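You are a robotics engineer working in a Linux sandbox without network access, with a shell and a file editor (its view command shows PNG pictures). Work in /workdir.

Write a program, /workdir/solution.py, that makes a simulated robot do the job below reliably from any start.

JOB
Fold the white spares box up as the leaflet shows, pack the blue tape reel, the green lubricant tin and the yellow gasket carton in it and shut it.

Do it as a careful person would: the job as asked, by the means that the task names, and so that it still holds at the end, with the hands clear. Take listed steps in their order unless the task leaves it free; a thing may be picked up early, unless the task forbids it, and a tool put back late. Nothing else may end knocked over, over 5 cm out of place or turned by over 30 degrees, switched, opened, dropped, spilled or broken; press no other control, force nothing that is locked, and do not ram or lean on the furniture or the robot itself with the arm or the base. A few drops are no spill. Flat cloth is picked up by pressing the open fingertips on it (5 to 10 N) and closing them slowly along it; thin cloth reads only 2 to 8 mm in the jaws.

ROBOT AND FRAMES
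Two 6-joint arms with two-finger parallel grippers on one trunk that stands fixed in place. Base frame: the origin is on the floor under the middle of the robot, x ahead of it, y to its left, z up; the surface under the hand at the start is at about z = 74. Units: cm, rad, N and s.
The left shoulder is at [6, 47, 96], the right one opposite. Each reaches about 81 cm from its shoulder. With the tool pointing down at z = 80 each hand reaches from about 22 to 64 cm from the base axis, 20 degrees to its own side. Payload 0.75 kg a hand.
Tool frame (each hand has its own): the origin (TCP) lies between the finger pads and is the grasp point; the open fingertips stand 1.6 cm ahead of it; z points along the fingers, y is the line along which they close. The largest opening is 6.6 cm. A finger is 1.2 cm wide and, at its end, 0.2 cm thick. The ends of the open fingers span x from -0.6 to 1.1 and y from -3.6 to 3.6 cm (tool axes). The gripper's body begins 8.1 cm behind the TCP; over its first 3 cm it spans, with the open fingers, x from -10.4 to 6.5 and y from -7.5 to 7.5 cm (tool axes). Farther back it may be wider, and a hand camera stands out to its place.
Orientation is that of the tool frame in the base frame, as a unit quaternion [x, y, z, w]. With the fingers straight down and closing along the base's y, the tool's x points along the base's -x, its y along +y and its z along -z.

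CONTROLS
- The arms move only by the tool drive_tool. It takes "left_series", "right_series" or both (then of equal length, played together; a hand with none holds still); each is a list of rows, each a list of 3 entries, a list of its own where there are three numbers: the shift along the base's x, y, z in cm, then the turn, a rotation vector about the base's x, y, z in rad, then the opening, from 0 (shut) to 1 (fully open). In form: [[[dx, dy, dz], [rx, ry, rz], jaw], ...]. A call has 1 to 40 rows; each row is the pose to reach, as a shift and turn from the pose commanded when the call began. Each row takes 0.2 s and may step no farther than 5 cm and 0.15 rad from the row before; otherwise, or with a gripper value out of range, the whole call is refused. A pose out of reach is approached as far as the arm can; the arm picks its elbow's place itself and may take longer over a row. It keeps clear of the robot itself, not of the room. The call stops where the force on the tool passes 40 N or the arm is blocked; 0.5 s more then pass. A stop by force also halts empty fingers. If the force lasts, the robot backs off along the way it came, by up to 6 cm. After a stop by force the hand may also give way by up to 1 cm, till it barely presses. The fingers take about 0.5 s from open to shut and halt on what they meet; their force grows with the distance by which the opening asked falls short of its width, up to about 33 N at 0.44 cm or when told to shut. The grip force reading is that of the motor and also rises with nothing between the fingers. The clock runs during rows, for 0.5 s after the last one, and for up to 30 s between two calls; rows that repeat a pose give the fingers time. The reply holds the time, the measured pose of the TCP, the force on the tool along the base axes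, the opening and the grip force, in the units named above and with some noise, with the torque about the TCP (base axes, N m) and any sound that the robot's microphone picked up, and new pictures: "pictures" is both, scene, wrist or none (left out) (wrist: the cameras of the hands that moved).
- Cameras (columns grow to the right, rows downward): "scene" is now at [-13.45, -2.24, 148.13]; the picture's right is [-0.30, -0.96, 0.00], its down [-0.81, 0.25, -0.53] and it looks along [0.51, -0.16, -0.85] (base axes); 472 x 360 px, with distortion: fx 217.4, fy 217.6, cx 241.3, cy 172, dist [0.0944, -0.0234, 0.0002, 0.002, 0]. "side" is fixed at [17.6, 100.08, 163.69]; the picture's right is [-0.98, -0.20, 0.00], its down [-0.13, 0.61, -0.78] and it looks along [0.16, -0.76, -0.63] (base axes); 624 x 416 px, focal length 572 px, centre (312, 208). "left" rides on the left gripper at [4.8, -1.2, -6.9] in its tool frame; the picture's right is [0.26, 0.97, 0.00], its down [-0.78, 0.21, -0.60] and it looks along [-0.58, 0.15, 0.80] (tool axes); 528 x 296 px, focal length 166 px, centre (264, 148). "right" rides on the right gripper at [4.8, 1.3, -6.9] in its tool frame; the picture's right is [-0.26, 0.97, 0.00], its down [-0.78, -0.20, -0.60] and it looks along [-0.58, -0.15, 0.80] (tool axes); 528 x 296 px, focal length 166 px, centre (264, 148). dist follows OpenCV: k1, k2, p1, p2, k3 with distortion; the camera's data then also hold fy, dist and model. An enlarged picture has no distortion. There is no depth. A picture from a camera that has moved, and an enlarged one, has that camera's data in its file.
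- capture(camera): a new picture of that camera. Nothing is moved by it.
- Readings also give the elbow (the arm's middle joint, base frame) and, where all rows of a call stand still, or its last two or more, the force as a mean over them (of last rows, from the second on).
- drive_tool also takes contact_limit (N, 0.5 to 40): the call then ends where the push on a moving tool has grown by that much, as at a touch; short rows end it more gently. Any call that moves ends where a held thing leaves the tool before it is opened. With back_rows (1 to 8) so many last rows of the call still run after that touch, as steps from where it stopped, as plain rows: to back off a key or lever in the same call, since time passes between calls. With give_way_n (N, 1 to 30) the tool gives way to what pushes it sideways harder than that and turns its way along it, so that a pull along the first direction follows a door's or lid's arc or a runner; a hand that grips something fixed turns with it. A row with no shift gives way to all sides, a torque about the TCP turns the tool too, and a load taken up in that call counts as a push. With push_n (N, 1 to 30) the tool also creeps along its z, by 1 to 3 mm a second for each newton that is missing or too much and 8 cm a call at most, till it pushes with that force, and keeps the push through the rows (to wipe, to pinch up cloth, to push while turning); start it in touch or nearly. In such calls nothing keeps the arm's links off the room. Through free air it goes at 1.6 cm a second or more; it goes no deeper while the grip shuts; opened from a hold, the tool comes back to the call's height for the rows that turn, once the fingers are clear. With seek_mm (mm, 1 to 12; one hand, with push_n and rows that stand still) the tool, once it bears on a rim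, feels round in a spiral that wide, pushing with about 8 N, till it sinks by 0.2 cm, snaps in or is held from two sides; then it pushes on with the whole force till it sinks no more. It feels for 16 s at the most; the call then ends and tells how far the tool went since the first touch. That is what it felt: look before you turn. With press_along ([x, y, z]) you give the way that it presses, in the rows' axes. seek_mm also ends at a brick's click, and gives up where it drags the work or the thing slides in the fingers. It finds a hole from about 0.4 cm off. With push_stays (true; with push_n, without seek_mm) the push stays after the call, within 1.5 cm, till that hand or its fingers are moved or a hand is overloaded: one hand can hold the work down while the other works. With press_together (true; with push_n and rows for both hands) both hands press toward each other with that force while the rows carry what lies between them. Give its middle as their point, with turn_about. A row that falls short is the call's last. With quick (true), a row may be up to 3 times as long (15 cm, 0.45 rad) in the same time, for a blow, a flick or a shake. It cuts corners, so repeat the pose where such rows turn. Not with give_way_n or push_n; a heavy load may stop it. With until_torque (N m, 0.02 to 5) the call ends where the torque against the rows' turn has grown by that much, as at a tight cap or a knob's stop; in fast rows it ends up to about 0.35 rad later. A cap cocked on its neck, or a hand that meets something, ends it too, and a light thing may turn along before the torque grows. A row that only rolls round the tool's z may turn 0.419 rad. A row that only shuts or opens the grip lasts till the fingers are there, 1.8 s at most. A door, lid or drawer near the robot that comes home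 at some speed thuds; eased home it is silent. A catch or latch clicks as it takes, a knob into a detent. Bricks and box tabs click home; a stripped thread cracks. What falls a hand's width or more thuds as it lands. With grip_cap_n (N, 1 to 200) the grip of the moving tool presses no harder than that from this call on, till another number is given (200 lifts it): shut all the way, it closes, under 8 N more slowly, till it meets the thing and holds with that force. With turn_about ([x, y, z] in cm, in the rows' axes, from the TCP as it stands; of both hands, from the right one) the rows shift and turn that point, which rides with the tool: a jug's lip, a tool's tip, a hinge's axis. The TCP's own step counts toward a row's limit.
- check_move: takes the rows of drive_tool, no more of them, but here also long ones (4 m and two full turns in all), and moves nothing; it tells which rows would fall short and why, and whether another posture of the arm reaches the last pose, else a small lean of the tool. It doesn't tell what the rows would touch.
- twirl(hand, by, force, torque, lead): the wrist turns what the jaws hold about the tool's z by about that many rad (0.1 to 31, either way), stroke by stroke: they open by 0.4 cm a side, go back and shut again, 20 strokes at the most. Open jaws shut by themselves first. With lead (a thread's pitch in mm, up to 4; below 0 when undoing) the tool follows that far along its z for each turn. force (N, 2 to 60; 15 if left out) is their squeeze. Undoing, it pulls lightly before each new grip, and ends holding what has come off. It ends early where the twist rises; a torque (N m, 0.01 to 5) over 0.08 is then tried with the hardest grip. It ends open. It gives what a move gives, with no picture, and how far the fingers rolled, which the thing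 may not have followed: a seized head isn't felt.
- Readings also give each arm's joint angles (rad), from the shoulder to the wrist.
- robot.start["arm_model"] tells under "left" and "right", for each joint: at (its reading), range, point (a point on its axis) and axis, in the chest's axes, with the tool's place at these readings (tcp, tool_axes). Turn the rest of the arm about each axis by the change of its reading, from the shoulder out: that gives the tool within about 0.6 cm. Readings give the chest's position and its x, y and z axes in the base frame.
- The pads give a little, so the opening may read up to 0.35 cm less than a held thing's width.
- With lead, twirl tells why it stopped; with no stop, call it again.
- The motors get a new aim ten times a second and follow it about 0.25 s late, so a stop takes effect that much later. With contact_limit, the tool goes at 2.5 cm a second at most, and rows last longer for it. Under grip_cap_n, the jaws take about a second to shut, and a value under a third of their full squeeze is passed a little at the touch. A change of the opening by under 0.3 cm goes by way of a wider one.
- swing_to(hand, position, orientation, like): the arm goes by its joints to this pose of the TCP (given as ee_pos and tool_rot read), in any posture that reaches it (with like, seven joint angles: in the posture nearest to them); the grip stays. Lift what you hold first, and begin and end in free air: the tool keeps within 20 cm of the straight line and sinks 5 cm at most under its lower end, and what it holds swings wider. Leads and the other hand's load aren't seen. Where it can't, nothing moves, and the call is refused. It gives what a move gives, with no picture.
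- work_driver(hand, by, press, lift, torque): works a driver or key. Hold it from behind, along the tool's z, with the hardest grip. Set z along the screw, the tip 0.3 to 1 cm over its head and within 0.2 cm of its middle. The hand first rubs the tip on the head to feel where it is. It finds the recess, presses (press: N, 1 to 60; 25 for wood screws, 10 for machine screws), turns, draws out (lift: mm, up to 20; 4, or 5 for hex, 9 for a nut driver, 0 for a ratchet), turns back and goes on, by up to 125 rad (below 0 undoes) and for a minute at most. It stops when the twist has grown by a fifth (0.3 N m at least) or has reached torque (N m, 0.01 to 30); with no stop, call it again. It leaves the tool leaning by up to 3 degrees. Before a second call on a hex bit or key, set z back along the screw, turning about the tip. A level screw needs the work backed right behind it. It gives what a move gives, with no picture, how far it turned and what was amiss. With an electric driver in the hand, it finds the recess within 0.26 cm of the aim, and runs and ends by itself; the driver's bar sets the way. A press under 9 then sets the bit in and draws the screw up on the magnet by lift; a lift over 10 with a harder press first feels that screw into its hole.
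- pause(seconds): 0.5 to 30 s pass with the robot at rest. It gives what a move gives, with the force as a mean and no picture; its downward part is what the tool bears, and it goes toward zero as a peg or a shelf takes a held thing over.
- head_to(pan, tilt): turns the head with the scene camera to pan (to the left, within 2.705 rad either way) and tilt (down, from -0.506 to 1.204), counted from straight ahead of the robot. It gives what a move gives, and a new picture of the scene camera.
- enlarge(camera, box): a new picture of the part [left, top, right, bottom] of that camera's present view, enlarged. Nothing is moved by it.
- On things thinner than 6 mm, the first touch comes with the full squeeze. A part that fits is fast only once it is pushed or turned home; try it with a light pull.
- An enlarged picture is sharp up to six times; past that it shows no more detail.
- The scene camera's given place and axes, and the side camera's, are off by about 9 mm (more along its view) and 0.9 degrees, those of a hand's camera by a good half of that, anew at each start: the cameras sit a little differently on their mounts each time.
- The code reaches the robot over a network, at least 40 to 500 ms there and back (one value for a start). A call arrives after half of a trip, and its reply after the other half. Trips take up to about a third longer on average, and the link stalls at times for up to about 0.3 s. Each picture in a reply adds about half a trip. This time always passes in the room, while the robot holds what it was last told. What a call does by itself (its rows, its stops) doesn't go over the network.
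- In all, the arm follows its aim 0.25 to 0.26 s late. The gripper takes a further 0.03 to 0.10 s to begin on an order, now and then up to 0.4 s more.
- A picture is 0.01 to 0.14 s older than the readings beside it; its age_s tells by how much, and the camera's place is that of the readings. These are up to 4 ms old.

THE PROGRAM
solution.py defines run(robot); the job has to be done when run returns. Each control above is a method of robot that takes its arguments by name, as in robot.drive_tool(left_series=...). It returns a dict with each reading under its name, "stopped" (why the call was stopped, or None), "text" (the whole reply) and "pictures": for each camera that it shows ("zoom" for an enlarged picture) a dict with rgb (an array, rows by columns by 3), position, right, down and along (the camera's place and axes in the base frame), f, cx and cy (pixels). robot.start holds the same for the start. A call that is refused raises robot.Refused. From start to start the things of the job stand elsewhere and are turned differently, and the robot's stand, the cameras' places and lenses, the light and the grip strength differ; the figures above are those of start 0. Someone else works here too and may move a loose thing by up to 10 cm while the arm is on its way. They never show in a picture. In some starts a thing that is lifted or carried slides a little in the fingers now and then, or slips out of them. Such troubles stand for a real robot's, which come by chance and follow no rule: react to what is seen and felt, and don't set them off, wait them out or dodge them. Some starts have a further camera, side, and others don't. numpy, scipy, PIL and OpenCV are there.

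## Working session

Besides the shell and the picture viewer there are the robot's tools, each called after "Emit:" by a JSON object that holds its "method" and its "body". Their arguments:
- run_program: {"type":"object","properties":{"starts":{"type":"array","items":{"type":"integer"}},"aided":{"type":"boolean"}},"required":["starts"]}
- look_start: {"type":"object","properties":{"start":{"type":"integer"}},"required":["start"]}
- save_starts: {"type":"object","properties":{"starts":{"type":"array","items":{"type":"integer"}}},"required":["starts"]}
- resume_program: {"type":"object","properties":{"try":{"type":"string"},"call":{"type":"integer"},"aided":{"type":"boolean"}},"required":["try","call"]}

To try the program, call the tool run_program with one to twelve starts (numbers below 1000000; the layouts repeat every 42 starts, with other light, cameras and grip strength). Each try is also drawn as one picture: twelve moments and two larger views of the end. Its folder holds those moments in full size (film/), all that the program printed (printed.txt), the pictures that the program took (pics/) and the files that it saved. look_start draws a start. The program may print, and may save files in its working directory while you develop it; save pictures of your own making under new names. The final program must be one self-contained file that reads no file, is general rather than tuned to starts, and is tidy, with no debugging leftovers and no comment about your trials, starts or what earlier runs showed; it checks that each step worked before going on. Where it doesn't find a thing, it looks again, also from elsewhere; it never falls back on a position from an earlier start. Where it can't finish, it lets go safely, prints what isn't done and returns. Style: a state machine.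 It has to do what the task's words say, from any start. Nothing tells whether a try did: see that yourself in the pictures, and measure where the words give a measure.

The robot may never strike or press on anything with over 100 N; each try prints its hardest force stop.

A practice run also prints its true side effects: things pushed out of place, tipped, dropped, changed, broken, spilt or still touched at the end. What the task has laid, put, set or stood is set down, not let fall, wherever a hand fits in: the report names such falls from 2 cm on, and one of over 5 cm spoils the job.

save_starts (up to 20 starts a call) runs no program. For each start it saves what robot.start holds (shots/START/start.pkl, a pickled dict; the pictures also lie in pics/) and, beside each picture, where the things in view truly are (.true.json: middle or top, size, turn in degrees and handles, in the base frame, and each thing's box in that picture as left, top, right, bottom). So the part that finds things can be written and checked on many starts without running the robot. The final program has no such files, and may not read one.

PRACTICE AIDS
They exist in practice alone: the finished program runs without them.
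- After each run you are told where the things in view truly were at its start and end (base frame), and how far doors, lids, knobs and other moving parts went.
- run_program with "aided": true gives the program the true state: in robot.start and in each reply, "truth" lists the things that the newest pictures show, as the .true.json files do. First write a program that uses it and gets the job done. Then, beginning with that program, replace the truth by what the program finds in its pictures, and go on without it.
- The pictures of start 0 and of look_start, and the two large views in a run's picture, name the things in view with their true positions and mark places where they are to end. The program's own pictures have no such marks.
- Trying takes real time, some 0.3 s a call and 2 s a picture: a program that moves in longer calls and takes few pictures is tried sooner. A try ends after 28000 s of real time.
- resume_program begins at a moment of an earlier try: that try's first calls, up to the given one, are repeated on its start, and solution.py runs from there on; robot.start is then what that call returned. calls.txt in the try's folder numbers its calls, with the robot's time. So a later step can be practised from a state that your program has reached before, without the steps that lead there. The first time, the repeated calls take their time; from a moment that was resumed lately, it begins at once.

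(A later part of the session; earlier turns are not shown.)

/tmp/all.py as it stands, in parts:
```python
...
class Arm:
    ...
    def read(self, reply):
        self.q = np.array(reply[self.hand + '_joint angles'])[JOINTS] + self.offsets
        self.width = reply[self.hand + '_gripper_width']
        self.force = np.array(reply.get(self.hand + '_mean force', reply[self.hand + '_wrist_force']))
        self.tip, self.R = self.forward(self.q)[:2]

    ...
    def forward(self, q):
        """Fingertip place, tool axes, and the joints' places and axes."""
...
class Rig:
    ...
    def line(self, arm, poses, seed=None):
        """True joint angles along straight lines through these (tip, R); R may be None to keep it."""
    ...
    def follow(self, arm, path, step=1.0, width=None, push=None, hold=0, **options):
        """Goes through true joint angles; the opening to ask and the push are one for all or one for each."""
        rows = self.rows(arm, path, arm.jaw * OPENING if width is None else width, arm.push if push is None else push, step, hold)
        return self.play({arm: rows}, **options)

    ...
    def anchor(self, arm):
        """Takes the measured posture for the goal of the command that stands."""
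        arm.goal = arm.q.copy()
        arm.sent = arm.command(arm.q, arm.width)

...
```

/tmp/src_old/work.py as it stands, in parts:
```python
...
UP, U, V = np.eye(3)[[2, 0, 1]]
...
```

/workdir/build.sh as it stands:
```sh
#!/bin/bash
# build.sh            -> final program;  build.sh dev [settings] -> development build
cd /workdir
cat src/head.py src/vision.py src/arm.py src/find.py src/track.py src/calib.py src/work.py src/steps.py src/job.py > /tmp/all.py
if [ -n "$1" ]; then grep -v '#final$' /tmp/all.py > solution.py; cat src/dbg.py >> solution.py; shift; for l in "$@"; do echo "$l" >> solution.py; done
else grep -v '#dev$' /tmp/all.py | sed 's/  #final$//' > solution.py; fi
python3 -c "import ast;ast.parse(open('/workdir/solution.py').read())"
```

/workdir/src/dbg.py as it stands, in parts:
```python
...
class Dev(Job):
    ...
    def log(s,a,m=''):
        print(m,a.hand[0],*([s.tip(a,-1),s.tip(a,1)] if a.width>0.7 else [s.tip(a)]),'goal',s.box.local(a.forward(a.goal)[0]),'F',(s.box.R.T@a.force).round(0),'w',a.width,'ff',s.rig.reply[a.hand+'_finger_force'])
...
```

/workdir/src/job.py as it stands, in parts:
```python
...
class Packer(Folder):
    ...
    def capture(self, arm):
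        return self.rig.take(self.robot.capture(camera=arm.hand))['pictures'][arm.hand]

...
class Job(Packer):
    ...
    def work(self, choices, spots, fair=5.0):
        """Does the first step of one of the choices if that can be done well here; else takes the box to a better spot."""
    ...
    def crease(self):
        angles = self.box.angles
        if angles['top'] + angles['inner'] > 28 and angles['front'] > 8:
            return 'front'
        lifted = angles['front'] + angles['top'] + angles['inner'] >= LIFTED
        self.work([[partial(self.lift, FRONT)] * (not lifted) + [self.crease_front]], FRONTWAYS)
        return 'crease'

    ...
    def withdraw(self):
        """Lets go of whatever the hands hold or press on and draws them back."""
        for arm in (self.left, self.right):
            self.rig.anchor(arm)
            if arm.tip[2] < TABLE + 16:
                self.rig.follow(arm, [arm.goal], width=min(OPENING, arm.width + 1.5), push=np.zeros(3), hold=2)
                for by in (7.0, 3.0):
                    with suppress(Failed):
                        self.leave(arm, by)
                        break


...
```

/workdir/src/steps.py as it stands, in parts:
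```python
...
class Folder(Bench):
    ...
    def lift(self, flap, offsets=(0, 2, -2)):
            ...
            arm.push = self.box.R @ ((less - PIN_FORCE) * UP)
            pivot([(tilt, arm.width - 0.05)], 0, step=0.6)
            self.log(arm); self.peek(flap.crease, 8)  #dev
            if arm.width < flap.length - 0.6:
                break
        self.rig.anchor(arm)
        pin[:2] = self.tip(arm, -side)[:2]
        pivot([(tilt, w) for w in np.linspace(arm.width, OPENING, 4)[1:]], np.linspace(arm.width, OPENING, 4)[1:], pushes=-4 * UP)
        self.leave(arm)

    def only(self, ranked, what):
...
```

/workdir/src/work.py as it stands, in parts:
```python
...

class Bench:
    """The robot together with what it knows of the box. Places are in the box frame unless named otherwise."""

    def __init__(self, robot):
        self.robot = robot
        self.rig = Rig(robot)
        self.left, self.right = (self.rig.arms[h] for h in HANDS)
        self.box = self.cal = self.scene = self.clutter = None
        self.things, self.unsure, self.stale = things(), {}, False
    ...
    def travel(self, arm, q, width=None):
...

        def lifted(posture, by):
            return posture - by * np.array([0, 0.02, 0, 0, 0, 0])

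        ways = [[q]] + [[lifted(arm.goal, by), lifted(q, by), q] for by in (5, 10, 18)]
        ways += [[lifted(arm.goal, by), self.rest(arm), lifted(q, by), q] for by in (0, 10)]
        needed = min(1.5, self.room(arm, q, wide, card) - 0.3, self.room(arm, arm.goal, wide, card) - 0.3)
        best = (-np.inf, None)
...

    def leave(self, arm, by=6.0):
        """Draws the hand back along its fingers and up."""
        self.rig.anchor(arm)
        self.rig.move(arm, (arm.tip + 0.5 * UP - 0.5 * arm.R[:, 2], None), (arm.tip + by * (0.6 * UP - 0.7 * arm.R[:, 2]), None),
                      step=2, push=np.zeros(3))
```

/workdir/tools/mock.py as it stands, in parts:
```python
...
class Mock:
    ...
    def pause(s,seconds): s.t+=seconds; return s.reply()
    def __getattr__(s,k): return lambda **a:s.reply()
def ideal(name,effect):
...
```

```bash
cd /workdir; python3 - <<'E'
s=open('src/work.py').read()
i=s.index("    def leave(self")
s=s[:i]+'''    def leave(self, arm, by=6.0):
        """Draws the hand back along its fingers and up; where the wrist allows no more, the shoulder lifts it."""
        self.rig.anchor(arm)
        path, back = [arm.goal], -arm.R[:, 2]
        with suppress(Failed):
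            for place in np.linspace(0.5 * (UP + back), by * (0.6 * UP + 0.7 * back), 5):
                path += self.rig.line(arm, [(arm.tip + place, None)], path[-1])
        short = (arm.tip + by * (0.6 * UP + 0.7 * back) - arm.forward(path[-1])[0])[2]
        self.rig.follow(arm, path[1:] + [lifted(path[-1], short)], step=2, push=np.zeros(3))
'''
s=s.replace('''        def lifted(posture, by):
            return posture - by * np.array([0, 0.02, 0, 0, 0, 0])

''','')
s=s.replace('''class Bench:''','''def lifted(posture, by):
    """The posture with the hand about so many cm higher, by the shoulder alone."""
    return posture - by * np.array([0, 0.02, 0, 0, 0, 0])


class Bench:''')
open('src/work.py','w').write(s)
s=open('src/job.py').read()
s=s.replace('''                for by in (7.0, 3.0):
                    with suppress(Failed):
                        self.leave(arm, by)
                        break
''','''                self.leave(arm)
''')
s=s.replace("lifted = angles['front']","started = angles['front']").replace("(not lifted)","(not started)")
open('src/job.py','w').write(s)
E
cat > tools/ml.sh <<'E'
#!/bin/bash
# short view of a log
grep -v '^[ ]*[lr] \[\|price\|^\[' ${1:-/tmp/mock/log.txt} | cut -c1-${2:-170}
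E
chmod +x tools/ml.sh; ./build.sh dev; time python3 tools/mock.py 9; tools/ml.sh | tail -n +44 | head -70
```

```text
done real 97 clear5 sides7 ears5 crease4 front3 back3 lid8 pack6 close2
9 sim time 1301
== back call 308 t 798 real 69 spot [ 33.   3. -30.   0.]
    tip the box left 1.8 [ 0.   -5.58  2.  ] [ 0.  0. -1.] (array([ 33.,   3., -30.,  50.]), 0.0)
== back call 329 t 843 real 71 spot [ 33.   3. -30.  43.]
== lid call 329 t 843 real 71 spot [ 33.   3. -30.  43.]
    carry the box left 0.7 [ 0.   -5.58  2.  ] [ 0.  0. -1.] (array([ 24. ,   7.5, -69. ,  43. ]), 0, 0.5)
== lid call 337 t 860 real 75 spot [ 24.    7.5 -69.   43. ]
   lift flap left 0.6 [ 0.   19.1   0.28] 1 0
== lid call 349 t 886 real 77 spot [ 24.    7.5 -69.   43. ]
   pair fold the flap left [2.8 1.5 1.3 3.4] [ 2  1 15] hold [ 3.   14.    0.43] [-0.47  0.25 -0.85] 5.0
== lid call 367 t 934 real 79 spot [ 24.    7.5 -69.   43. ]
   lift wingL left 0.2 [-6.8  16.7   0.28] 1 0
== lid call 379 t 963 real 81 spot [ 24.    7.5 -69.   43. ]
   pair fold the wingL left [3.5 1.4 2.1 4.3] [0 1 0] hold [ 2.3  15.7   0.43] [-0.47  0.25 -0.85] 5.0
== lid call 401 t 1019 real 84 spot [ 24.    7.5 -69.   43. ]
   lift wingR left 1.3 [ 6.8  16.7   0.28] -1 0
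== lid call 413 t 1049 real 86 spot [ 24.    7.5 -69.   43. ]
   pair fold the wingR right [2.8 1.4 0.6 2.1] [  0  -1 -15] hold [-2.3  14.7   0.43] [ 0.06  0.16 -0.98] 5.0
== lid call 435 t 1096 real 88 spot [ 24.    7.5 -69.   43. ]
== pack call 435 t 1096 real 88 spot [ 24.    7.5 -69.   43. ]
    carry the box left 14.4 [ 4.   -5.58  2.  ] [ 0.  0. -1.] (array([ 32.25,   3.38, -21.  ,   0.  ]), 0, 0.5)
== pack call 443 t 1117 real 91 spot [ 32.2   3.4 -21.    0. ]
    carry the box right 0.0 [ 0.   -5.58  2.  ] [ 0.  0. -1.] (array([35.,  2., -5.,  0.]), 0, 0.5)
== pack call 451 t 1138 real 92 spot [35.  2. -5.  0.]
   move blue tape reel right 0.6 [ 53.  -35.5  74. ] -> [30.22  3.02 74.28] spin 0.0 [ 0.  0. -1.]
== pack call 465 t 1169 real 93 spot [35.  2. -5.  0.]
   move green lubricant tin right 0.7 [ 57.5 -26.5  74. ] -> [35.32  1.67 74.28] spin 0.0 [ 0.21 -0.02 -0.98]
== pack call 479 t 1201 real 94 spot [35.  2. -5.  0.]
   move yellow gasket carton right 4.2 [ 29. -34.  74.] -> [40.26  1.94 74.28] spin -0.45 [-0.07  0.19 -0.98]
== pack call 493 t 1238 real 95 spot [35.  2. -5.  0.]
== close call 493 t 1238 real 95 spot [35.  2. -5.  0.]
   pair shut the lid left [1.4 0.7 0.7 6.2] [0 1 0] hold [ 0.  -5.2  4.9] [ 0.    0.59 -0.81] 0
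   travel via 1 0.6 0.3
== close call 528 t 1301 real 97 spot [35.  2. -5.  0.]
The box is folded, packed and shut.
real	1m37.570s
user	1m34.804s
sys	0m0.226s
```

```bash
cd /workdir; for n in 27 23; do python3 tools/mock.py $n; tools/ml.sh /tmp/mock/log.txt 130 | grep -v '^==' | head -22; done
```

```text
done real 78 clear4 sides7 ears6 crease4 front2 back3 lid8 pack6 close2
27 sim time 1263
   move blue tape reel right 2.0 [32.41 -2.72 74.  ] -> [ 51.5 -16.   74. ] spin 0.27 [ 0.  0. -1.]
   move yellow gasket carton right 4.2 [46.92 -9.95 74.  ] -> [ 38. -40.  74.] spin 0.18 [ 0.  0. -1.]
   move green lubricant tin right 4.5 [56.17 -9.18 74.  ] -> [ 29.  -17.5  74. ] spin 0.96 [ 0.24  0.33 -0.91]
   lift sideL left 1.2 [-7.52  2.    0.28] 1 0
   pair fold the sideL left [2.9 2.  0.9 4.5] [-2 -1 15] hold [ 5.   -3.    0.43] [ 0.15  0.51 -0.85] 5.0
    carry the box left 0.2 [-9.11  2.5   2.19] [-0.02  0.   -1.  ] (array([ 33.,   5., -90.,   0.]), 0, 0.5)
   lift sideR right 2.8 [ 7.52 -2.    0.28] -1 0
   pair fold the sideR right [1.8 1.2 0.3 2.5] [ 2 -1  0] hold [-5.   -3.    0.43] [ 0.17 -0.04 -0.98] 5.0
    carry the box left 0.1 [-9.11  2.5   2.19] [-0.02  0.   -1.  ] (array([ 37.,   5., -90.,   0.]), 0, 0.5)
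   pair fold the earFL left [2.1 1.1 0.9 3. ] [88.    1.   -0.25] hold [2.5  3.   0.43] [-0.52 -0.1  -0.85] 5.0
   pair fold the earFR right [2.  0.8 0.9 2.7] [88.   -1.   -0.25] hold [-2.5   3.    0.43] [ 0.53 -0.05 -0.85] 5.0
   pair fold the earBR right [3.  1.7 1.1 3. ] [82.    1.    0.25] hold [-2.5  -3.    0.43] [ 0.37  0.08 -0.93] 5.0
   pair fold the earBL left [3.3 1.9 1.3 3.2] [82.   -1.    0.25] hold [ 0.   -3.    0.43] [-0.53  0.05 -0.85] 5.0
    carry the box right 1.7 [ 9.11 -2.    2.19] [ 0.02  0.3  -0.96] (array([34.,  5.,  0.,  0.]), 0, 0.5)
   lift inner right 1.5 [-2.   -8.96  0.28] -1 0
   pair crease the front wall right [2.8 1.8 0.6 2.4] [ 5.5 -1.  -8. ] hold [ 0.   -6.38  1.2 ] [ 0.   -0.59 -0.81] 2.8
   pair roll the front wall right [11.9  4.   7.   2.1] [-3 -1  0] hold [-1.5   3.4   0.43] [-0.38 -0.55 -0.74] 1.0
    carry the box right 0.1 [ 0.   -5.58  2.  ] [ 0.  0. -1.] (array([ 33.,   3., -30.,   0.]), 0, 0.5)
    tip the box left 1.8 [ 0.   -5.58  2.  ] [ 0.  0. -1.] (array([ 33.,   3., -30.,  50.]), 0.0)
    carry the box left 0.7 [ 0.   -5.58  2.  ] [ 0.  0. -1.] (array([ 24. ,   7.5, -69. ,  43. ]), 0, 0.5)
   lift flap left 0.6 [ 0.   19.1   0.28] 1 0
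   pair fold the flap left [2.8 1.5 1.3 3.4] [ 2  1 15] hold [ 3.   14.    0.43] [-0.47  0.25 -0.85] 5.0
done real 167 clear6 sides7 ears6 crease4 front3 back3 lid8 pack6 close2
23 sim time 1331
   move green lubricant tin right 2.5 [43.26 -2.97 74.  ] -> [ 36.5 -31.   74. ] spin 0.31 [ 0.04  0.2  -0.98]
   move blue tape reel left 15.6 [47.56 10.04 74.  ] -> [38.   0.5 74. ] spin -0.24 [-0. -0. -1.]
   move blue tape reel right 3.0 [38.   0.5 74. ] -> [ 33.5 -40.   74. ] spin -0.03 [-0.03  0.21 -0.98]
   move yellow gasket carton left 16.8 [58.36 13.08 74.  ] -> [48.5 -2.5 74. ] spin -0.99 [ 0.41  0.01 -0.91]
   move yellow gasket carton right 7.4 [48.5 -2.5 74. ] -> [ 60.5 -32.5  74. ] spin 0.15 [ 0.    0.26 -0.97]
   lift sideL left 0.2 [-7.52  0.    0.28] 1 0
   pair fold the sideL left [3.9 3.5 0.4 4.7] [ -2   1 -30] hold [ 5.   -3.    0.43] [-0.3   0.22 -0.93] 5.0
    carry the box left 0.1 [-9.11  2.5   2.19] [-0.02  0.   -1.  ] (array([ 33.,   8., -75.,   0.]), 0, 0.5)
   lift sideR left 2.2 [ 7.52 -2.    0.28] -1 0
   pair fold the sideR right [4.4 3.8 0.6 3.6] [-2 -1 15] hold [-2.5   3.    0.43] [ 0.27 -0.26 -0.93] 5.0
    carry the box left 0.1 [-9.11  2.5   2.19] [-0.02  0.   -1.  ] (array([ 37.,   5., -90.,   0.]), 0, 0.5)
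   pair fold the earFL left [2.2 1.1 1.1 3. ] [88.    1.   -0.25] hold [2.5  3.   0.43] [-0.52 -0.1  -0.85] 5.0
   pair fold the earFR right [2.1 0.9 0.9 2.7] [88.   -1.   -0.25] hold [-2.5   3.    0.43] [ 0.53 -0.05 -0.85] 5.0
   pair fold the earBR right [3.2 1.1 0.9 1.9] [88.    1.    0.25] hold [-2.5   3.    0.43] [ 0.53 -0.05 -0.85] 5.0
   pair fold the earBL left [3.5 1.9 1.5 3.2] [82.   -1.    0.25] hold [ 0.   -3.    0.43] [-0.53  0.05 -0.85] 5.0
    carry the box left 3.1 [9.11 2.5  2.19] [ 0.02  0.3  -0.96] (array([34.,  9.,  0.,  0.]), 0, 0.5)
   lift inner left 1.6 [-2.   -8.96  0.28] -1 0
   pair crease the front wall right [9.8 8.7 0.9 2.7] [ 5.5 -1.   0. ] hold [-1.2  -6.38  1.2 ] [ 0.   -0.59 -0.81] 2.8
    carry the box left 0.1 [9.11 2.5  2.19] [ 0.02  0.   -1.  ] (array([33.,  6.,  3.,  0.]), 0, 0.5)
   pair roll the front wall right [15.8  9.1  5.1  1.8] [-3 -1  6] hold [0.   1.   0.43] [-0.41 -0.53 -0.74] 5.0
   travel via 1 -0.0 -0.3
    carry the box left 0.1 [ 0.   -5.58  2.  ] [ 0.  0. -1.] (array([ 33.,   3., -30.,   0.]), 0, 0.5)
```

Emit:
{"method": "run_program", "body": {"starts": [0,8,9,10,23,3], "aided": true}}

```text
start 0: the program ran to its end; ended at 124 s after 26 calls; force stops 0; side effects: none; picture: runs/080_start0/film.png
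truly, at the start (base frame, cm): white spares box middle [33.5, 11.3, 74.1], turned -81.0 degrees; blue tape reel middle [42.2, -10.7, 74.8], turned -2.0 degrees; white spares box inside top [33.7, 11.3, 74.3], turned -81.0 degrees; green lubricant tin middle [50.9, -6.8, 74.9], turned -97.0 degrees; yellow gasket carton middle [25.6, -13.5, 74.9], turned 143.0 degrees; white spares box back wall middle [41.5, 12.6, 74.1], turned to -0.0 degrees (shut 90.0, open 0.0); white spares box left back ear middle [39.6, 23.7, 74.1], turned to 0.0 degrees (shut 90.0, open 0.0); white spares box left side middle [31.7, 22.5, 74.1], turned to 0.0 degrees (shut 90.0, open 0.0); white spares box lid middle [48.9, 13.8, 74.1], turned to -0.0 degrees (shut 90.0, open 0.0); white spares box left lid wing middle [47.5, 24.0, 74.1], turned to 0.0 degrees (shut 90.0, open 0.0); white spares box front wall middle [25.5, 10.0, 74.1], turned to -0.0 degrees (shut 90.0, open 0.0); white spares box left front ear middle [23.5, 21.1, 74.1], turned to -0.0 degrees (shut 90.0, open 0.0); white spares box right back ear middle [43.2, 1.5, 74.1], turned to 0.0 degrees (shut 90.0, open 0.0); white spares box wall top middle [23.1, 9.6, 74.1], turned to -0.0 degrees (shut 90.0, open 0.0); white spares box right side middle [35.3, 0.1, 74.1], turned to 0.0 degrees (shut 90.0, open 0.0); black diffuser middle [36.1, -29.2, 75.2], turned -90.0 degrees
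truly, at the end (base frame, cm): white spares box middle [33.5, 11.3, 74.1], turned -81.0 degrees; blue tape reel middle [42.2, -10.7, 74.8], turned -2.0 degrees; white spares box inside top [33.7, 11.3, 74.3], turned -81.0 degrees; green lubricant tin middle [50.9, -6.8, 74.9], turned -97.0 degrees; yellow gasket carton middle [25.6, -13.5, 74.9], turned 143.0 degrees; white spares box right front ear middle [27.2, -1.2, 74.1], turned to -0.0 degrees (shut 90.0, open 0.0); black diffuser middle [27.3, -29.2, 75.2], turned -90.0 degrees; white spares box right side middle [35.3, 0.1, 74.1], turned to 0.0 degrees (shut 90.0, open 0.0); black diffuser middle [36.1, -29.2, 75.2], turned -90.0 degrees; white spares box right back ear middle [43.2, 1.5, 74.1], turned to 0.0 degrees (shut 90.0, open 0.0); white spares box wall top middle [23.1, 9.6, 74.1], turned to -0.0 degrees (shut 90.0, open 0.0); white spares box inner wall middle [20.7, 9.2, 74.1], turned to -0.0 degrees (shut 90.0, open 0.0); white spares box front wall middle [25.5, 10.0, 74.1], turned to -0.0 degrees (shut 90.0, open 0.0); black diffuser middle [44.9, -29.2, 75.2], turned -90.0 degrees; cream impeller middle [27.3, -38.0, 75.0], turned -90.0 degrees; cream impeller middle [36.1, -38.0, 75.0], turned -73.0 degrees
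truly, parts that move: white spares box back wall turns from 90 (shut) to 0 (open) degrees: -0 at the start, -0 to -0 on the way, -0 at the end; white spares box left back ear turns from 90 (shut) to 0 (open) degrees: 0 at the start, 0 to 0 on the way, 0 at the end; white spares box left side turns from 90 (shut) to 0 (open) degrees: 0 at the start, 0 to 0 on the way, 0 at the end; white spares box lid turns from 90 (shut) to 0 (open) degrees: -0 at the start, -0 to -0 on the way, -0 at the end; white spares box left lid wing turns from 90 (shut) to 0 (open) degrees: 0 at the start, 0 to 0 on the way, 0 at the end; white spares box front wall turns from 90 (shut) to 0 (open) degrees: -0 at the start, -0 to -0 on the way, -0 at the end; white spares box left front ear turns from 90 (shut) to 0 (open) degrees: -0 at the start, -0 to -0 on the way, -0 at the end; white spares box right back ear turns from 90 (shut) to 0 (open) degrees: 0 at the start, 0 to 0 on the way, 0 at the end
CRASH ^^^^^^^^^^^
  File "solution.py", line 481, in take
    arm.read(reply)
    ~~~~~~~~^^^^^^^
  File "solution.py", line 389, in read
    self.q = np.array(reply[self.hand + '_joint angles'])[JOINTS] + self.offsets
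                      ~~~~~^^^^^^^^^^^^^^^^^^^^^^^^^^^^^
KeyError: 'left_joint angles'

start 8: the program ran to its end; ended at 114 s after 23 calls; force stops 0; side effects: none; picture: runs/080_start8/film.png
truly, at the start (base frame, cm): white spares box middle [35.8, 15.3, 74.1], turned -66.0 degrees; blue tape reel middle [23.2, 0.0, 74.8], turned 8.0 degrees; white spares box inside top [35.9, 15.4, 74.3], turned -66.0 degrees; green lubricant tin middle [37.1, -2.3, 74.9], turned -39.0 degrees; yellow gasket carton middle [45.6, -9.4, 74.9], turned 132.0 degrees; black diffuser middle [39.9, -24.2, 75.2], turned -90.0 degrees; black diffuser middle [31.1, -24.2, 75.2], turned -90.0 degrees; black diffuser middle [48.7, -24.2, 75.2], turned -90.0 degrees; cream impeller middle [39.9, -33.0, 75.0], turned -56.0 degrees; black diffuser middle [22.3, -24.2, 75.2], turned -90.0 degrees; cream impeller middle [31.1, -33.0, 75.0], turned -73.0 degrees; white spares box right front ear middle [32.7, 1.6, 74.1], turned to -0.0 degrees (shut 90.0, open 0.0); cream impeller middle [48.7, -33.0, 75.0], turned -39.0 degrees; white spares box right side middle [40.3, 4.9, 74.1], turned to 0.0 degrees (shut 90.0, open 0.0); white spares box front wall middle [28.4, 12.1, 74.1], turned to -0.0 degrees (shut 90.0, open 0.0); white spares box wall top middle [26.1, 11.1, 74.1], turned to -0.0 degrees (shut 90.0, open 0.0)
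truly, at the end (base frame, cm): white spares box middle [35.8, 15.3, 74.1], turned -66.0 degrees; blue tape reel middle [23.2, 0.0, 74.8], turned 8.0 degrees; white spares box inside top [35.9, 15.4, 74.3], turned -66.0 degrees; green lubricant tin middle [37.1, -2.3, 74.9], turned -39.0 degrees; yellow gasket carton middle [45.6, -9.4, 74.9], turned 132.0 degrees; white spares box right front ear middle [32.7, 1.6, 74.1], turned to -0.0 degrees (shut 90.0, open 0.0); white spares box inner wall middle [23.9, 10.1, 74.1], turned to 0.0 degrees (shut 90.0, open 0.0); white spares box wall top middle [26.1, 11.1, 74.1], turned to -0.0 degrees (shut 90.0, open 0.0); white spares box front wall middle [28.4, 12.1, 74.1], turned to -0.0 degrees (shut 90.0, open 0.0); white spares box right side middle [40.3, 4.9, 74.1], turned to 0.0 degrees (shut 90.0, open 0.0); white spares box left front ear middle [23.7, 22.4, 74.1], turned to -0.0 degrees (shut 90.0, open 0.0); black diffuser middle [22.3, -24.2, 75.2], turned -90.0 degrees; black diffuser middle [31.1, -24.2, 75.2], turned -90.0 degrees; white spares box right back ear middle [47.6, 8.2, 74.1], turned to 0.0 degrees (shut 90.0, open 0.0); white spares box left side middle [31.3, 25.7, 74.1], turned to 0.0 degrees (shut 90.0, open 0.0); white spares box back wall middle [43.2, 18.5, 74.1], turned to -0.0 degrees (shut 90.0, open 0.0)
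truly, parts that move: white spares box right front ear turns from 90 (shut) to 0 (open) degrees: -0 at the start, -0 to -0 on the way, -0 at the end; white spares box right side turns from 90 (shut) to 0 (open) degrees: 0 at the start, 0 to 0 on the way, 0 at the end; white spares box front wall turns from 90 (shut) to 0 (open) degrees: -0 at the start, -0 to -0 on the way, -0 at the end; white spares box wall top turns from 90 (shut) to 0 (open) degrees: -0 at the start, -0 to -0 on the way, -0 at the end; white spares box left lid wing turns from 90 (shut) to 0 (open) degrees: 0 at the start, 0 to 0 on the way, 0 at the end; white spares box left back ear turns from 90 (shut) to 0 (open) degrees: 0 at the start, 0 to 0 on the way, 0 at the end; white spares box lid turns from 90 (shut) to 0 (open) degrees: -0 at the start, -0 to -0 on the way, -0 at the end; white spares box left side turns from 90 (shut) to 0 (open) degrees: 0 at the start, 0 to 0 on the way, 0 at the end
CRASH ^^^^^^^^^^^
  File "solution.py", line 481, in take
    arm.read(reply)
    ~~~~~~~~^^^^^^^
  File "solution.py", line 389, in read
    self.q = np.array(reply[self.hand + '_joint angles'])[JOINTS] + self.offsets
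                      ~~~~~^^^^^^^^^^^^^^^^^^^^^^^^^^^^^
KeyError: 'left_joint angles'

start 9: the program ran to its end; ended at 117 s after 26 calls; force stops 0; side effects: none; picture: runs/080_start9/film.png
truly, at the start (base frame, cm): white spares box middle [26.7, 20.2, 74.1], turned -79.0 degrees; blue tape reel middle [31.4, -0.1, 74.8], turned 138.0 degrees; white spares box inside top [26.9, 20.3, 74.3], turned -79.0 degrees; green lubricant tin middle [50.3, 8.0, 74.9], turned -45.0 degrees; yellow gasket carton middle [42.4, 0.0, 74.9], turned 90.0 degrees; white spares box right side middle [28.9, 9.1, 74.1], turned to 0.0 degrees (shut 90.0, open 0.0); white spares box right back ear middle [36.8, 10.7, 74.1], turned to 0.0 degrees (shut 90.0, open 0.0); black diffuser middle [31.1, -19.2, 75.2], turned -90.0 degrees; black diffuser middle [39.9, -19.2, 75.2], turned -90.0 degrees; white spares box right front ear middle [20.8, 7.6, 74.1], turned to -0.0 degrees (shut 90.0, open 0.0); white spares box left lid wing middle [40.3, 33.4, 74.1], turned to 0.0 degrees (shut 90.0, open 0.0); white spares box right lid wing middle [44.3, 13.2, 74.1], turned to 0.0 degrees (shut 90.0, open 0.0); blue valve cap middle [46.8, 46.8, 75.7], turned -90.0 degrees; blue valve cap middle [40.0, 46.8, 75.7], turned -90.0 degrees; black diffuser middle [22.3, -19.2, 75.2], turned -90.0 degrees; black diffuser middle [48.7, -19.2, 75.2], turned -90.0 degrees
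truly, at the end (base frame, cm): white spares box middle [26.7, 20.2, 74.1], turned -79.0 degrees; blue tape reel middle [31.4, -0.1, 74.8], turned 138.0 degrees; white spares box inside top [26.9, 20.3, 74.3], turned -79.0 degrees; green lubricant tin middle [50.3, 8.0, 74.9], turned -45.0 degrees; yellow gasket carton middle [42.4, 0.0, 74.9], turned 90.0 degrees; white spares box right side middle [28.9, 9.1, 74.1], turned to 0.0 degrees (shut 90.0, open 0.0); white spares box right back ear middle [36.8, 10.7, 74.1], turned to 0.0 degrees (shut 90.0, open 0.0); white spares box right front ear middle [20.8, 7.6, 74.1], turned to -0.0 degrees (shut 90.0, open 0.0); white spares box right lid wing middle [44.3, 13.2, 74.1], turned to 0.0 degrees (shut 90.0, open 0.0); black diffuser middle [31.1, -19.2, 75.2], turned -90.0 degrees; black diffuser middle [39.9, -19.2, 75.2], turned -90.0 degrees; black diffuser middle [22.3, -19.2, 75.2], turned -90.0 degrees; white spares box back wall middle [34.6, 21.8, 74.1], turned to -0.0 degrees (shut 90.0, open 0.0); white spares box front wall middle [18.8, 18.7, 74.1], turned to -0.0 degrees (shut 90.0, open 0.0); white spares box wall top middle [16.3, 18.2, 74.1], turned to -0.0 degrees (shut 90.0, open 0.0); white spares box inner wall middle [13.9, 17.7, 74.1], turned to -0.0 degrees (shut 90.0, open 0.0)
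truly, parts that move: white spares box right side turns from 90 (shut) to 0 (open) degrees: 0 at the start, 0 to 0 on the way, 0 at the end; white spares box right back ear turns from 90 (shut) to 0 (open) degrees: 0 at the start, 0 to 0 on the way, 0 at the end; white spares box right front ear turns from 90 (shut) to 0 (open) degrees: -0 at the start, -0 to -0 on the way, -0 at the end; white spares box left lid wing turns from 90 (shut) to 0 (open) degrees: 0 at the start, 0 to 0 on the way, 0 at the end; white spares box right lid wing turns from 90 (shut) to 0 (open) degrees: 0 at the start, 0 to 0 on the way, 0 at the end; white spares box left back ear turns from 90 (shut) to 0 (open) degrees: 0 at the start, 0 to 0 on the way, 0 at the end; white spares box left side turns from 90 (shut) to 0 (open) degrees: 0 at the start, 0 to 0 on the way, 0 at the end; white spares box back wall turns from 90 (shut) to 0 (open) degrees: -0 at the start, -0 to -0 on the way, -0 at the end
CRASH ^^^^^^^^^^^
  File "solution.py", line 481, in take
    arm.read(reply)
    ~~~~~~~~^^^^^^^
  File "solution.py", line 389, in read
    self.q = np.array(reply[self.hand + '_joint angles'])[JOINTS] + self.offsets
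                      ~~~~~^^^^^^^^^^^^^^^^^^^^^^^^^^^^^
KeyError: 'left_joint angles'

start 10: the program ran to its end; ended at 101 s after 26 calls; force stops 0; side effects: none; picture: runs/080_start10/film.png
truly, at the start (base frame, cm): white spares box middle [44.9, 10.3, 74.1], turned 3.0 degrees; blue tape reel middle [32.3, -7.4, 74.8], turned -166.0 degrees; white spares box inside top [44.9, 10.5, 74.3], turned 3.0 degrees; green lubricant tin middle [44.9, -12.2, 74.9], turned -114.0 degrees; yellow gasket carton middle [62.5, -13.3, 74.9], turned -23.0 degrees; black diffuser middle [36.1, -29.2, 75.2], turned -90.0 degrees; black diffuser middle [27.3, -29.2, 75.2], turned -90.0 degrees; white spares box left back ear middle [33.2, 17.8, 74.1], turned to 0.0 degrees (shut 90.0, open 0.0); white spares box left front ear middle [34.0, 1.5, 74.1], turned to -0.0 degrees (shut 90.0, open 0.0); white spares box left side middle [33.6, 9.8, 74.1], turned to 0.0 degrees (shut 90.0, open 0.0); white spares box inner wall middle [45.5, -2.7, 74.1], turned to 0.0 degrees (shut 90.0, open 0.0); white spares box left lid wing middle [33.9, 25.7, 74.1], turned to 0.0 degrees (shut 90.0, open 0.0); black diffuser middle [44.9, -29.2, 75.2], turned -90.0 degrees; white spares box wall top middle [45.4, -0.2, 74.1], turned to -0.0 degrees (shut 90.0, open 0.0); white spares box back wall middle [44.5, 18.4, 74.1], turned to -0.0 degrees (shut 90.0, open 0.0); white spares box front wall middle [45.3, 2.2, 74.1], turned to -0.0 degrees (shut 90.0, open 0.0)
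truly, at the end (base frame, cm): white spares box middle [44.9, 10.3, 74.1], turned 3.0 degrees; blue tape reel middle [32.3, -7.4, 74.8], turned -166.0 degrees; white spares box inside top [44.9, 10.5, 74.3], turned 3.0 degrees; green lubricant tin middle [44.9, -12.2, 74.9], turned -114.0 degrees; yellow gasket carton middle [62.5, -13.3, 74.9], turned -23.0 degrees; white spares box left front ear middle [34.0, 1.5, 74.1], turned to -0.0 degrees (shut 90.0, open 0.0); white spares box inner wall middle [45.5, -2.7, 74.1], turned to 0.0 degrees (shut 90.0, open 0.0); white spares box wall top middle [45.4, -0.2, 74.1], turned to -0.0 degrees (shut 90.0, open 0.0); white spares box front wall middle [45.3, 2.2, 74.1], turned to -0.0 degrees (shut 90.0, open 0.0); white spares box left side middle [33.6, 9.8, 74.1], turned to 0.0 degrees (shut 90.0, open 0.0); black diffuser middle [36.1, -29.2, 75.2], turned -90.0 degrees; black diffuser middle [27.3, -29.2, 75.2], turned -90.0 degrees; white spares box left back ear middle [33.2, 17.8, 74.1], turned to 0.0 degrees (shut 90.0, open 0.0); black diffuser middle [44.9, -29.2, 75.2], turned -90.0 degrees; white spares box right front ear middle [56.6, 2.6, 74.1], turned to -0.0 degrees (shut 90.0, open 0.0); clamp bridge middle [30.8, 40.0, 74.7], turned 0.0 degrees
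truly, parts that move: white spares box left back ear turns from 90 (shut) to 0 (open) degrees: 0 at the start, 0 to 0 on the way, 0 at the end; white spares box left front ear turns from 90 (shut) to 0 (open) degrees: -0 at the start, -0 to -0 on the way, -0 at the end; white spares box left side turns from 90 (shut) to 0 (open) degrees: 0 at the start, 0 to 0 on the way, 0 at the end; white spares box inner wall turns from 90 (shut) to 0 (open) degrees: 0 at the start, 0 to 0 on the way, 0 at the end; white spares box left lid wing turns from 90 (shut) to 0 (open) degrees: 0 at the start, 0 to 0 on the way, 0 at the end; white spares box wall top turns from 90 (shut) to 0 (open) degrees: -0 at the start, -0 to -0 on the way, -0 at the end; white spares box back wall turns from 90 (shut) to 0 (open) degrees: -0 at the start, -0 to -0 on the way, -0 at the end; white spares box front wall turns from 90 (shut) to 0 (open) degrees: -0 at the start, -0 to -0 on the way, -0 at the end
CRASH ^^^^^^^^^^^
  File "solution.py", line 481, in take
    arm.read(reply)
    ~~~~~~~~^^^^^^^
  File "solution.py", line 389, in read
    self.q = np.array(reply[self.hand + '_joint angles'])[JOINTS] + self.offsets
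                      ~~~~~^^^^^^^^^^^^^^^^^^^^^^^^^^^^^
KeyError: 'left_joint angles'

start 23: the program ran to its end; ended at 105 s after 23 calls; force stops 0; side effects: none; picture: runs/080_start23/film.png
truly, at the start (base frame, cm): white spares box middle [44.7, 30.0, 74.1], turned -61.0 degrees; blue tape reel middle [47.7, 9.7, 74.8], turned 6.0 degrees; white spares box inside top [44.9, 30.1, 74.3], turned -61.0 degrees; green lubricant tin middle [43.4, -3.1, 74.9], turned 106.0 degrees; yellow gasket carton middle [58.8, 12.7, 74.9], turned 0.0 degrees; white spares box left side middle [39.2, 39.9, 74.1], turned to 0.0 degrees (shut 90.0, open 0.0); black diffuser middle [32.3, -14.2, 75.2], turned -90.0 degrees; white spares box left front ear middle [32.0, 35.8, 74.1], turned to -0.0 degrees (shut 90.0, open 0.0); white spares box left back ear middle [46.2, 43.7, 74.1], turned to 0.0 degrees (shut 90.0, open 0.0); black thumb knob middle [42.8, 51.8, 74.9], turned -90.0 degrees; black diffuser middle [41.1, -14.2, 75.2], turned -90.0 degrees; clamp bridge middle [35.8, 55.0, 74.7], turned 0.0 degrees; white spares box front wall middle [37.7, 26.0, 74.1], turned to -0.0 degrees (shut 90.0, open 0.0); clamp bridge middle [30.3, 55.0, 74.7], turned 0.0 degrees; blue valve cap middle [50.0, 51.8, 75.7], turned -90.0 degrees; white spares box wall top middle [35.5, 24.8, 74.1], turned to -0.0 degrees (shut 90.0, open 0.0)
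truly, at the end (base frame, cm): white spares box middle [44.7, 30.0, 74.1], turned -61.0 degrees; blue tape reel middle [47.7, 9.7, 74.8], turned 6.0 degrees; white spares box inside top [44.9, 30.1, 74.3], turned -61.0 degrees; green lubricant tin middle [43.4, -3.1, 74.9], turned 106.0 degrees; yellow gasket carton middle [58.8, 12.7, 74.9], turned 0.0 degrees; black diffuser middle [41.1, -14.2, 75.2], turned -90.0 degrees; black diffuser middle [49.9, -14.2, 75.2], turned -90.0 degrees; black diffuser middle [32.3, -14.2, 75.2], turned -90.0 degrees; black diffuser middle [58.7, -14.2, 75.2], turned -90.0 degrees; white spares box right front ear middle [43.0, 16.1, 74.1], turned to -0.0 degrees (shut 90.0, open 0.0); cream impeller middle [41.1, -23.0, 75.0], turned -73.0 degrees; cream impeller middle [49.9, -23.0, 75.0], turned -56.0 degrees; cream impeller middle [32.3, -23.0, 75.0], turned -90.0 degrees; white spares box right side middle [50.2, 20.1, 74.1], turned to 0.0 degrees (shut 90.0, open 0.0); cream impeller middle [58.7, -23.0, 75.0], turned -39.0 degrees; white spares box left front ear middle [32.0, 35.8, 74.1], turned to -0.0 degrees (shut 90.0, open 0.0)
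truly, parts that move: white spares box left side turns from 90 (shut) to 0 (open) degrees: 0 at the start, 0 to 0 on the way, 0 at the end; white spares box left front ear turns from 90 (shut) to 0 (open) degrees: -0 at the start, -0 to -0 on the way, -0 at the end; white spares box left back ear turns from 90 (shut) to 0 (open) degrees: 0 at the start, 0 to 0 on the way, 0 at the end; white spares box front wall turns from 90 (shut) to 0 (open) degrees: -0 at the start, -0 to -0 on the way, -0 at the end; white spares box wall top turns from 90 (shut) to 0 (open) degrees: -0 at the start, -0 to -0 on the way, -0 at the end; white spares box inner wall turns from 90 (shut) to 0 (open) degrees: 0 at the start, 0 to 0 on the way, 0 at the end; white spares box right front ear turns from 90 (shut) to 0 (open) degrees: -0 at the start, -0 to -0 on the way, -0 at the end; white spares box right side turns from 90 (shut) to 0 (open) degrees: 0 at the start, 0 to 0 on the way, 0 at the end
CRASH ^^^^^^^^^^^
  File "solution.py", line 481, in take
    arm.read(reply)
    ~~~~~~~~^^^^^^^
  File "solution.py", line 389, in read
    self.q = np.array(reply[self.hand + '_joint angles'])[JOINTS] + self.offsets
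                      ~~~~~^^^^^^^^^^^^^^^^^^^^^^^^^^^^^
KeyError: 'left_joint angles'

start 3: the program ran to its end; ended at 119 s after 25 calls; force stops 0; side effects: none; picture: runs/080_start3/film.png
truly, at the start (base frame, cm): white spares box middle [32.8, 17.7, 74.1], turned -125.0 degrees; blue tape reel middle [57.0, -2.9, 74.8], turned -54.0 degrees; white spares box inside top [32.9, 17.6, 74.3], turned -125.0 degrees; green lubricant tin middle [48.5, -11.7, 74.9], turned 4.0 degrees; yellow gasket carton middle [31.1, -4.1, 74.9], turned -154.0 degrees; white spares box back wall middle [39.4, 13.1, 74.1], turned to -0.0 degrees (shut 90.0, open 0.0); white spares box left side middle [39.2, 27.0, 74.1], turned to 0.0 degrees (shut 90.0, open 0.0); white spares box left back ear middle [45.8, 22.4, 74.1], turned to 0.0 degrees (shut 90.0, open 0.0); black diffuser middle [36.1, -24.2, 75.2], turned -90.0 degrees; white spares box right lid wing middle [39.9, 0.2, 74.1], turned to 0.0 degrees (shut 90.0, open 0.0); white spares box front wall middle [26.1, 22.3, 74.1], turned to -0.0 degrees (shut 90.0, open 0.0); black diffuser middle [27.3, -24.2, 75.2], turned -90.0 degrees; white spares box left front ear middle [32.4, 31.7, 74.1], turned to -0.0 degrees (shut 90.0, open 0.0); white spares box right back ear middle [32.9, 3.9, 74.1], turned to 0.0 degrees (shut 90.0, open 0.0); white spares box wall top middle [24.1, 23.8, 74.1], turned to -0.0 degrees (shut 90.0, open 0.0); white spares box lid middle [45.6, 8.8, 74.1], turned to -0.0 degrees (shut 90.0, open 0.0)
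truly, at the end (base frame, cm): white spares box middle [32.8, 17.7, 74.1], turned -125.0 degrees; blue tape reel middle [57.0, -2.9, 74.8], turned -54.0 degrees; white spares box inside top [32.9, 17.6, 74.3], turned -125.0 degrees; green lubricant tin middle [48.5, -11.7, 74.9], turned 4.0 degrees; yellow gasket carton middle [31.1, -4.1, 74.9], turned -154.0 degrees; white spares box right back ear middle [32.9, 3.9, 74.1], turned to 0.0 degrees (shut 90.0, open 0.0); white spares box right lid wing middle [39.9, 0.2, 74.1], turned to 0.0 degrees (shut 90.0, open 0.0); white spares box right side middle [26.3, 8.4, 74.1], turned to 0.0 degrees (shut 90.0, open 0.0); white spares box back wall middle [39.4, 13.1, 74.1], turned to -0.0 degrees (shut 90.0, open 0.0); white spares box lid middle [45.6, 8.8, 74.1], turned to -0.0 degrees (shut 90.0, open 0.0); black diffuser middle [27.3, -24.2, 75.2], turned -90.0 degrees; black diffuser middle [36.1, -24.2, 75.2], turned -90.0 degrees; white spares box right front ear middle [19.5, 13.2, 74.1], turned to -0.0 degrees (shut 90.0, open 0.0); white spares box lid flap middle [51.4, 4.7, 74.1], turned to 0.0 degrees (shut 90.0, open 0.0); black diffuser middle [44.9, -24.2, 75.2], turned -90.0 degrees; white spares box front wall middle [26.1, 22.3, 74.1], turned to -0.0 degrees (shut 90.0, open 0.0)
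truly, parts that move: white spares box back wall turns from 90 (shut) to 0 (open) degrees: -0 at the start, -0 to -0 on the way, -0 at the end; white spares box left side turns from 90 (shut) to 0 (open) degrees: 0 at the start, 0 to 0 on the way, 0 at the end; white spares box left back ear turns from 90 (shut) to 0 (open) degrees: 0 at the start, 0 to 0 on the way, 0 at the end; white spares box right lid wing turns from 90 (shut) to 0 (open) degrees: 0 at the start, 0 to 0 on the way, 0 at the end; white spares box front wall turns from 90 (shut) to 0 (open) degrees: -0 at the start, -0 to -0 on the way, -0 at the end; white spares box left front ear turns from 90 (shut) to 0 (open) degrees: -0 at the start, -0 to -0 on the way, -0 at the end; white spares box right back ear turns from 90 (shut) to 0 (open) degrees: 0 at the start, 0 to 0 on the way, 0 at the end; white spares box wall top turns from 90 (shut) to 0 (open) degrees: -0 at the start, -0 to -0 on the way, -0 at the end
CRASH ^^^^^^^^^^^
  File "solution.py", line 481, in take
    arm.read(reply)
    ~~~~~~~~^^^^^^^
  File "solution.py", line 389, in read
    self.q = np.array(reply[self.hand + '_joint angles'])[JOINTS] + self.offsets
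                      ~~~~~^^^^^^^^^^^^^^^^^^^^^^^^^^^^^
KeyError: 'left_joint angles'
```

```bash
cd /workdir; sed -i "s/return self.rig.take(self.robot.capture(camera=arm.hand))\['pictures'\]\[arm.hand\]/return self.robot.capture(camera=arm.hand)['pictures'][arm.hand]/" src/job.py
sed -i "s/    def __getattr__(s,k): return lambda \*\*a:s.reply()/    def __getattr__(s,k): return lambda **a:{'pictures':s.reply()['pictures']} if k in('capture','enlarge') else s.reply()/" tools/mock.py
./build.sh dev; for n in 0 8 9 10 23 3; do head -8 runs/080_start$n/log.txt | cut -c1-200 | grep -v '^==\|Trace\|File'; done
```

```text
([1.0, 0.7, 0.9, 0.75, 0.89, 0.68, 0.76, 0.72, 0.71, 0.96, 0.79], array([1., 1., 2., 5., 2., 1., 1., 1., 2., 1., 1.]))
box [0.26 0.49 0.  ] [33.76 11.79 74.23] -80.2 True
   thing blue tape reel [43.24 -9.94 74.23] [0.17, 0.36, 0.44] err [0.78 0.27] 0 local [23.02  5.66  0.  ]
   thing green lubricant tin [51.66 -6.   74.23] [0.17] err [0.5  0.31] 0 local [20.57 14.62  0.  ]
   thing yellow gasket carton [ 26.61 -12.94  74.23] [0.14, 0.39, 0.39] err [0.75 0.07] -3 local [ 23.16 -11.24   0.  ]
   move yellow gasket carton right 1.3 [ 26.61 -12.94  74.23] -> [ 27.5  -19.    74.23] spin -0.11 [-0.16  0.13 -0.98]
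([0.96, 0.88, 0.96, 0.95, 0.9, 0.96, 0.89, 0.96, 0.86, 0.93, 0.96], array([0., 1., 1., 6., 1., 1., 0., 3., 3., 1., 2.]))
box [-0.35 -0.21  0.  ] [35.45 15.09 74.12] -66.9 True
   thing blue tape reel [23.39  0.04 74.12] [0.23, 0.36, 0.35] err [0.54 0.25] 0 local [  9.12 -17.     0.  ]
   thing green lubricant tin [37.21 -2.32 74.12] [0.12] err [0.46 0.2 ] 0 local [16.7  -5.21  0.  ]
   thing yellow gasket carton [45.52 -9.59 74.12] [0.11, 0.43, 0.44] err [0.27 0.02] -6 local [26.65 -0.42  0.  ]
   move blue tape reel right 4.6 [23.39  0.04 74.12] -> [ 27.5  -17.5   74.12] spin -0.28 [-0.36  0.18 -0.91]
([1.0, 0.89, 0.97, 0.92, 0.81, 0.97, 0.9, 0.97, 0.99, 0.97, 0.99], array([1., 2., 1., 2., 1., 4., 3., 1., 2., 4., 1.]))
box [ 0.85 -0.62  0.  ] [27.55 19.58 74.1 ] -79.8 True
   thing blue tape reel [32.39 -0.55 74.1 ] [0.15, 0.57, 0.48] err [0.14 0.16] 0 local [20.68  1.19  0.  ]
   thing green lubricant tin [51.47  7.26 74.1 ] [0.16] err [ 0.32 -0.13] 0 local [16.37 21.36  0.  ]
   thing yellow gasket carton [43.3  -0.65 74.1 ] [0.15, 0.48] err [ 0.06 -0.04] 1 local [22.71 11.92  0.  ]
   move blue tape reel right 2.5 [32.39 -0.55 74.1 ] -> [ 51.5 -37.   74.1] spin -0.14 [ 0.  0. -1.]
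([0.99, 0.71, 0.93, 0.9, 0.86, 0.87, 0.93, 0.99, 0.92, 0.98, 0.93], array([0., 5., 1., 1., 2., 1., 2., 6., 3., 7., 4.]))
box [-0.48  0.03  0.  ] [44.42 10.33 74.  ] 3.1 True
   thing blue tape reel [32.15 -7.28 74.  ] [0.15, 0.47, 0.38] err [0.34 0.09] 0 local [-13.21 -16.91   0.  ]
   thing green lubricant tin [ 44.98 -11.95  74.  ] [0.14] err [0.57 0.23] 0 local [ -0.65 -22.27   0.  ]
   thing yellow gasket carton [ 63.   -13.05  74.  ] [0.27, 0.35, 0.4] err [0.98 0.22] -3 local [ 17.28 -24.36   0.  ]
   move blue tape reel right 0.7 [32.15 -7.28 74.  ] -> [ 32. -19.  74.] spin -0.17 [ 0.  0. -1.]
([0.99, 0.96, 0.95, 0.98, 0.98, 0.95, 0.94, 0.77, 0.87, 0.96, 0.9], array([0., 7., 2., 3., 1., 2., 1., 1., 0., 0., 1.]))
box [ 0.35 -0.77  0.  ] [45.05 29.23 74.02] -61.7 True
   thing blue tape reel [48.46  9.27 74.02] [0.14, 0.5, 0.53, 0.54] err [0.42 0.34] 0 local [19.19 -6.45  0.  ]
   thing green lubricant tin [43.87 -3.92 74.02] [0.23] err [ 0.12 -0.05] 0 local [ 28.63 -16.75   0.  ]
   thing yellow gasket carton [59.28 12.07 74.02] [0.16, 0.3, 0.27, 0.43] err [0.13 0.14] -4 local [21.86  4.39  0.  ]
   move green lubricant tin right 2.5 [43.87 -3.92 74.02] -> [ 36.5  -31.    74.02] spin 0.33 [ 0.04  0.2  -0.98]
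([1.0, 0.92, 0.94, 0.98, 0.94, 0.93, 0.9, 0.99, 0.94, 0.99, 0.88], array([2., 1., 2., 2., 1., 1., 1., 4., 3., 2., 1.]))
box [-0.1  -0.18  0.  ] [32.7  17.52 73.99] -125.1 True
   thing blue tape reel [57.4  -2.89 73.99] [0.15, 0.38, 0.34, 0.49] err [0.5  0.18] 0 local [ 2.52 31.94  0.  ]
   thing green lubricant tin [ 48.74 -11.68  73.99] [0.15] err [0.33 0.2 ] 0 local [14.68 29.9   0.  ]
   thing yellow gasket carton [31.25 -4.15 73.99] [0.13, 0.33, 0.39] err [0.25 0.12] 1 local [18.57 11.27  0.  ]
   move yellow gasket carton right 3.9 [31.25 -4.15 73.99] -> [ 32.   -40.    73.99] spin -0.08 [ 0.  0. -1.]
```

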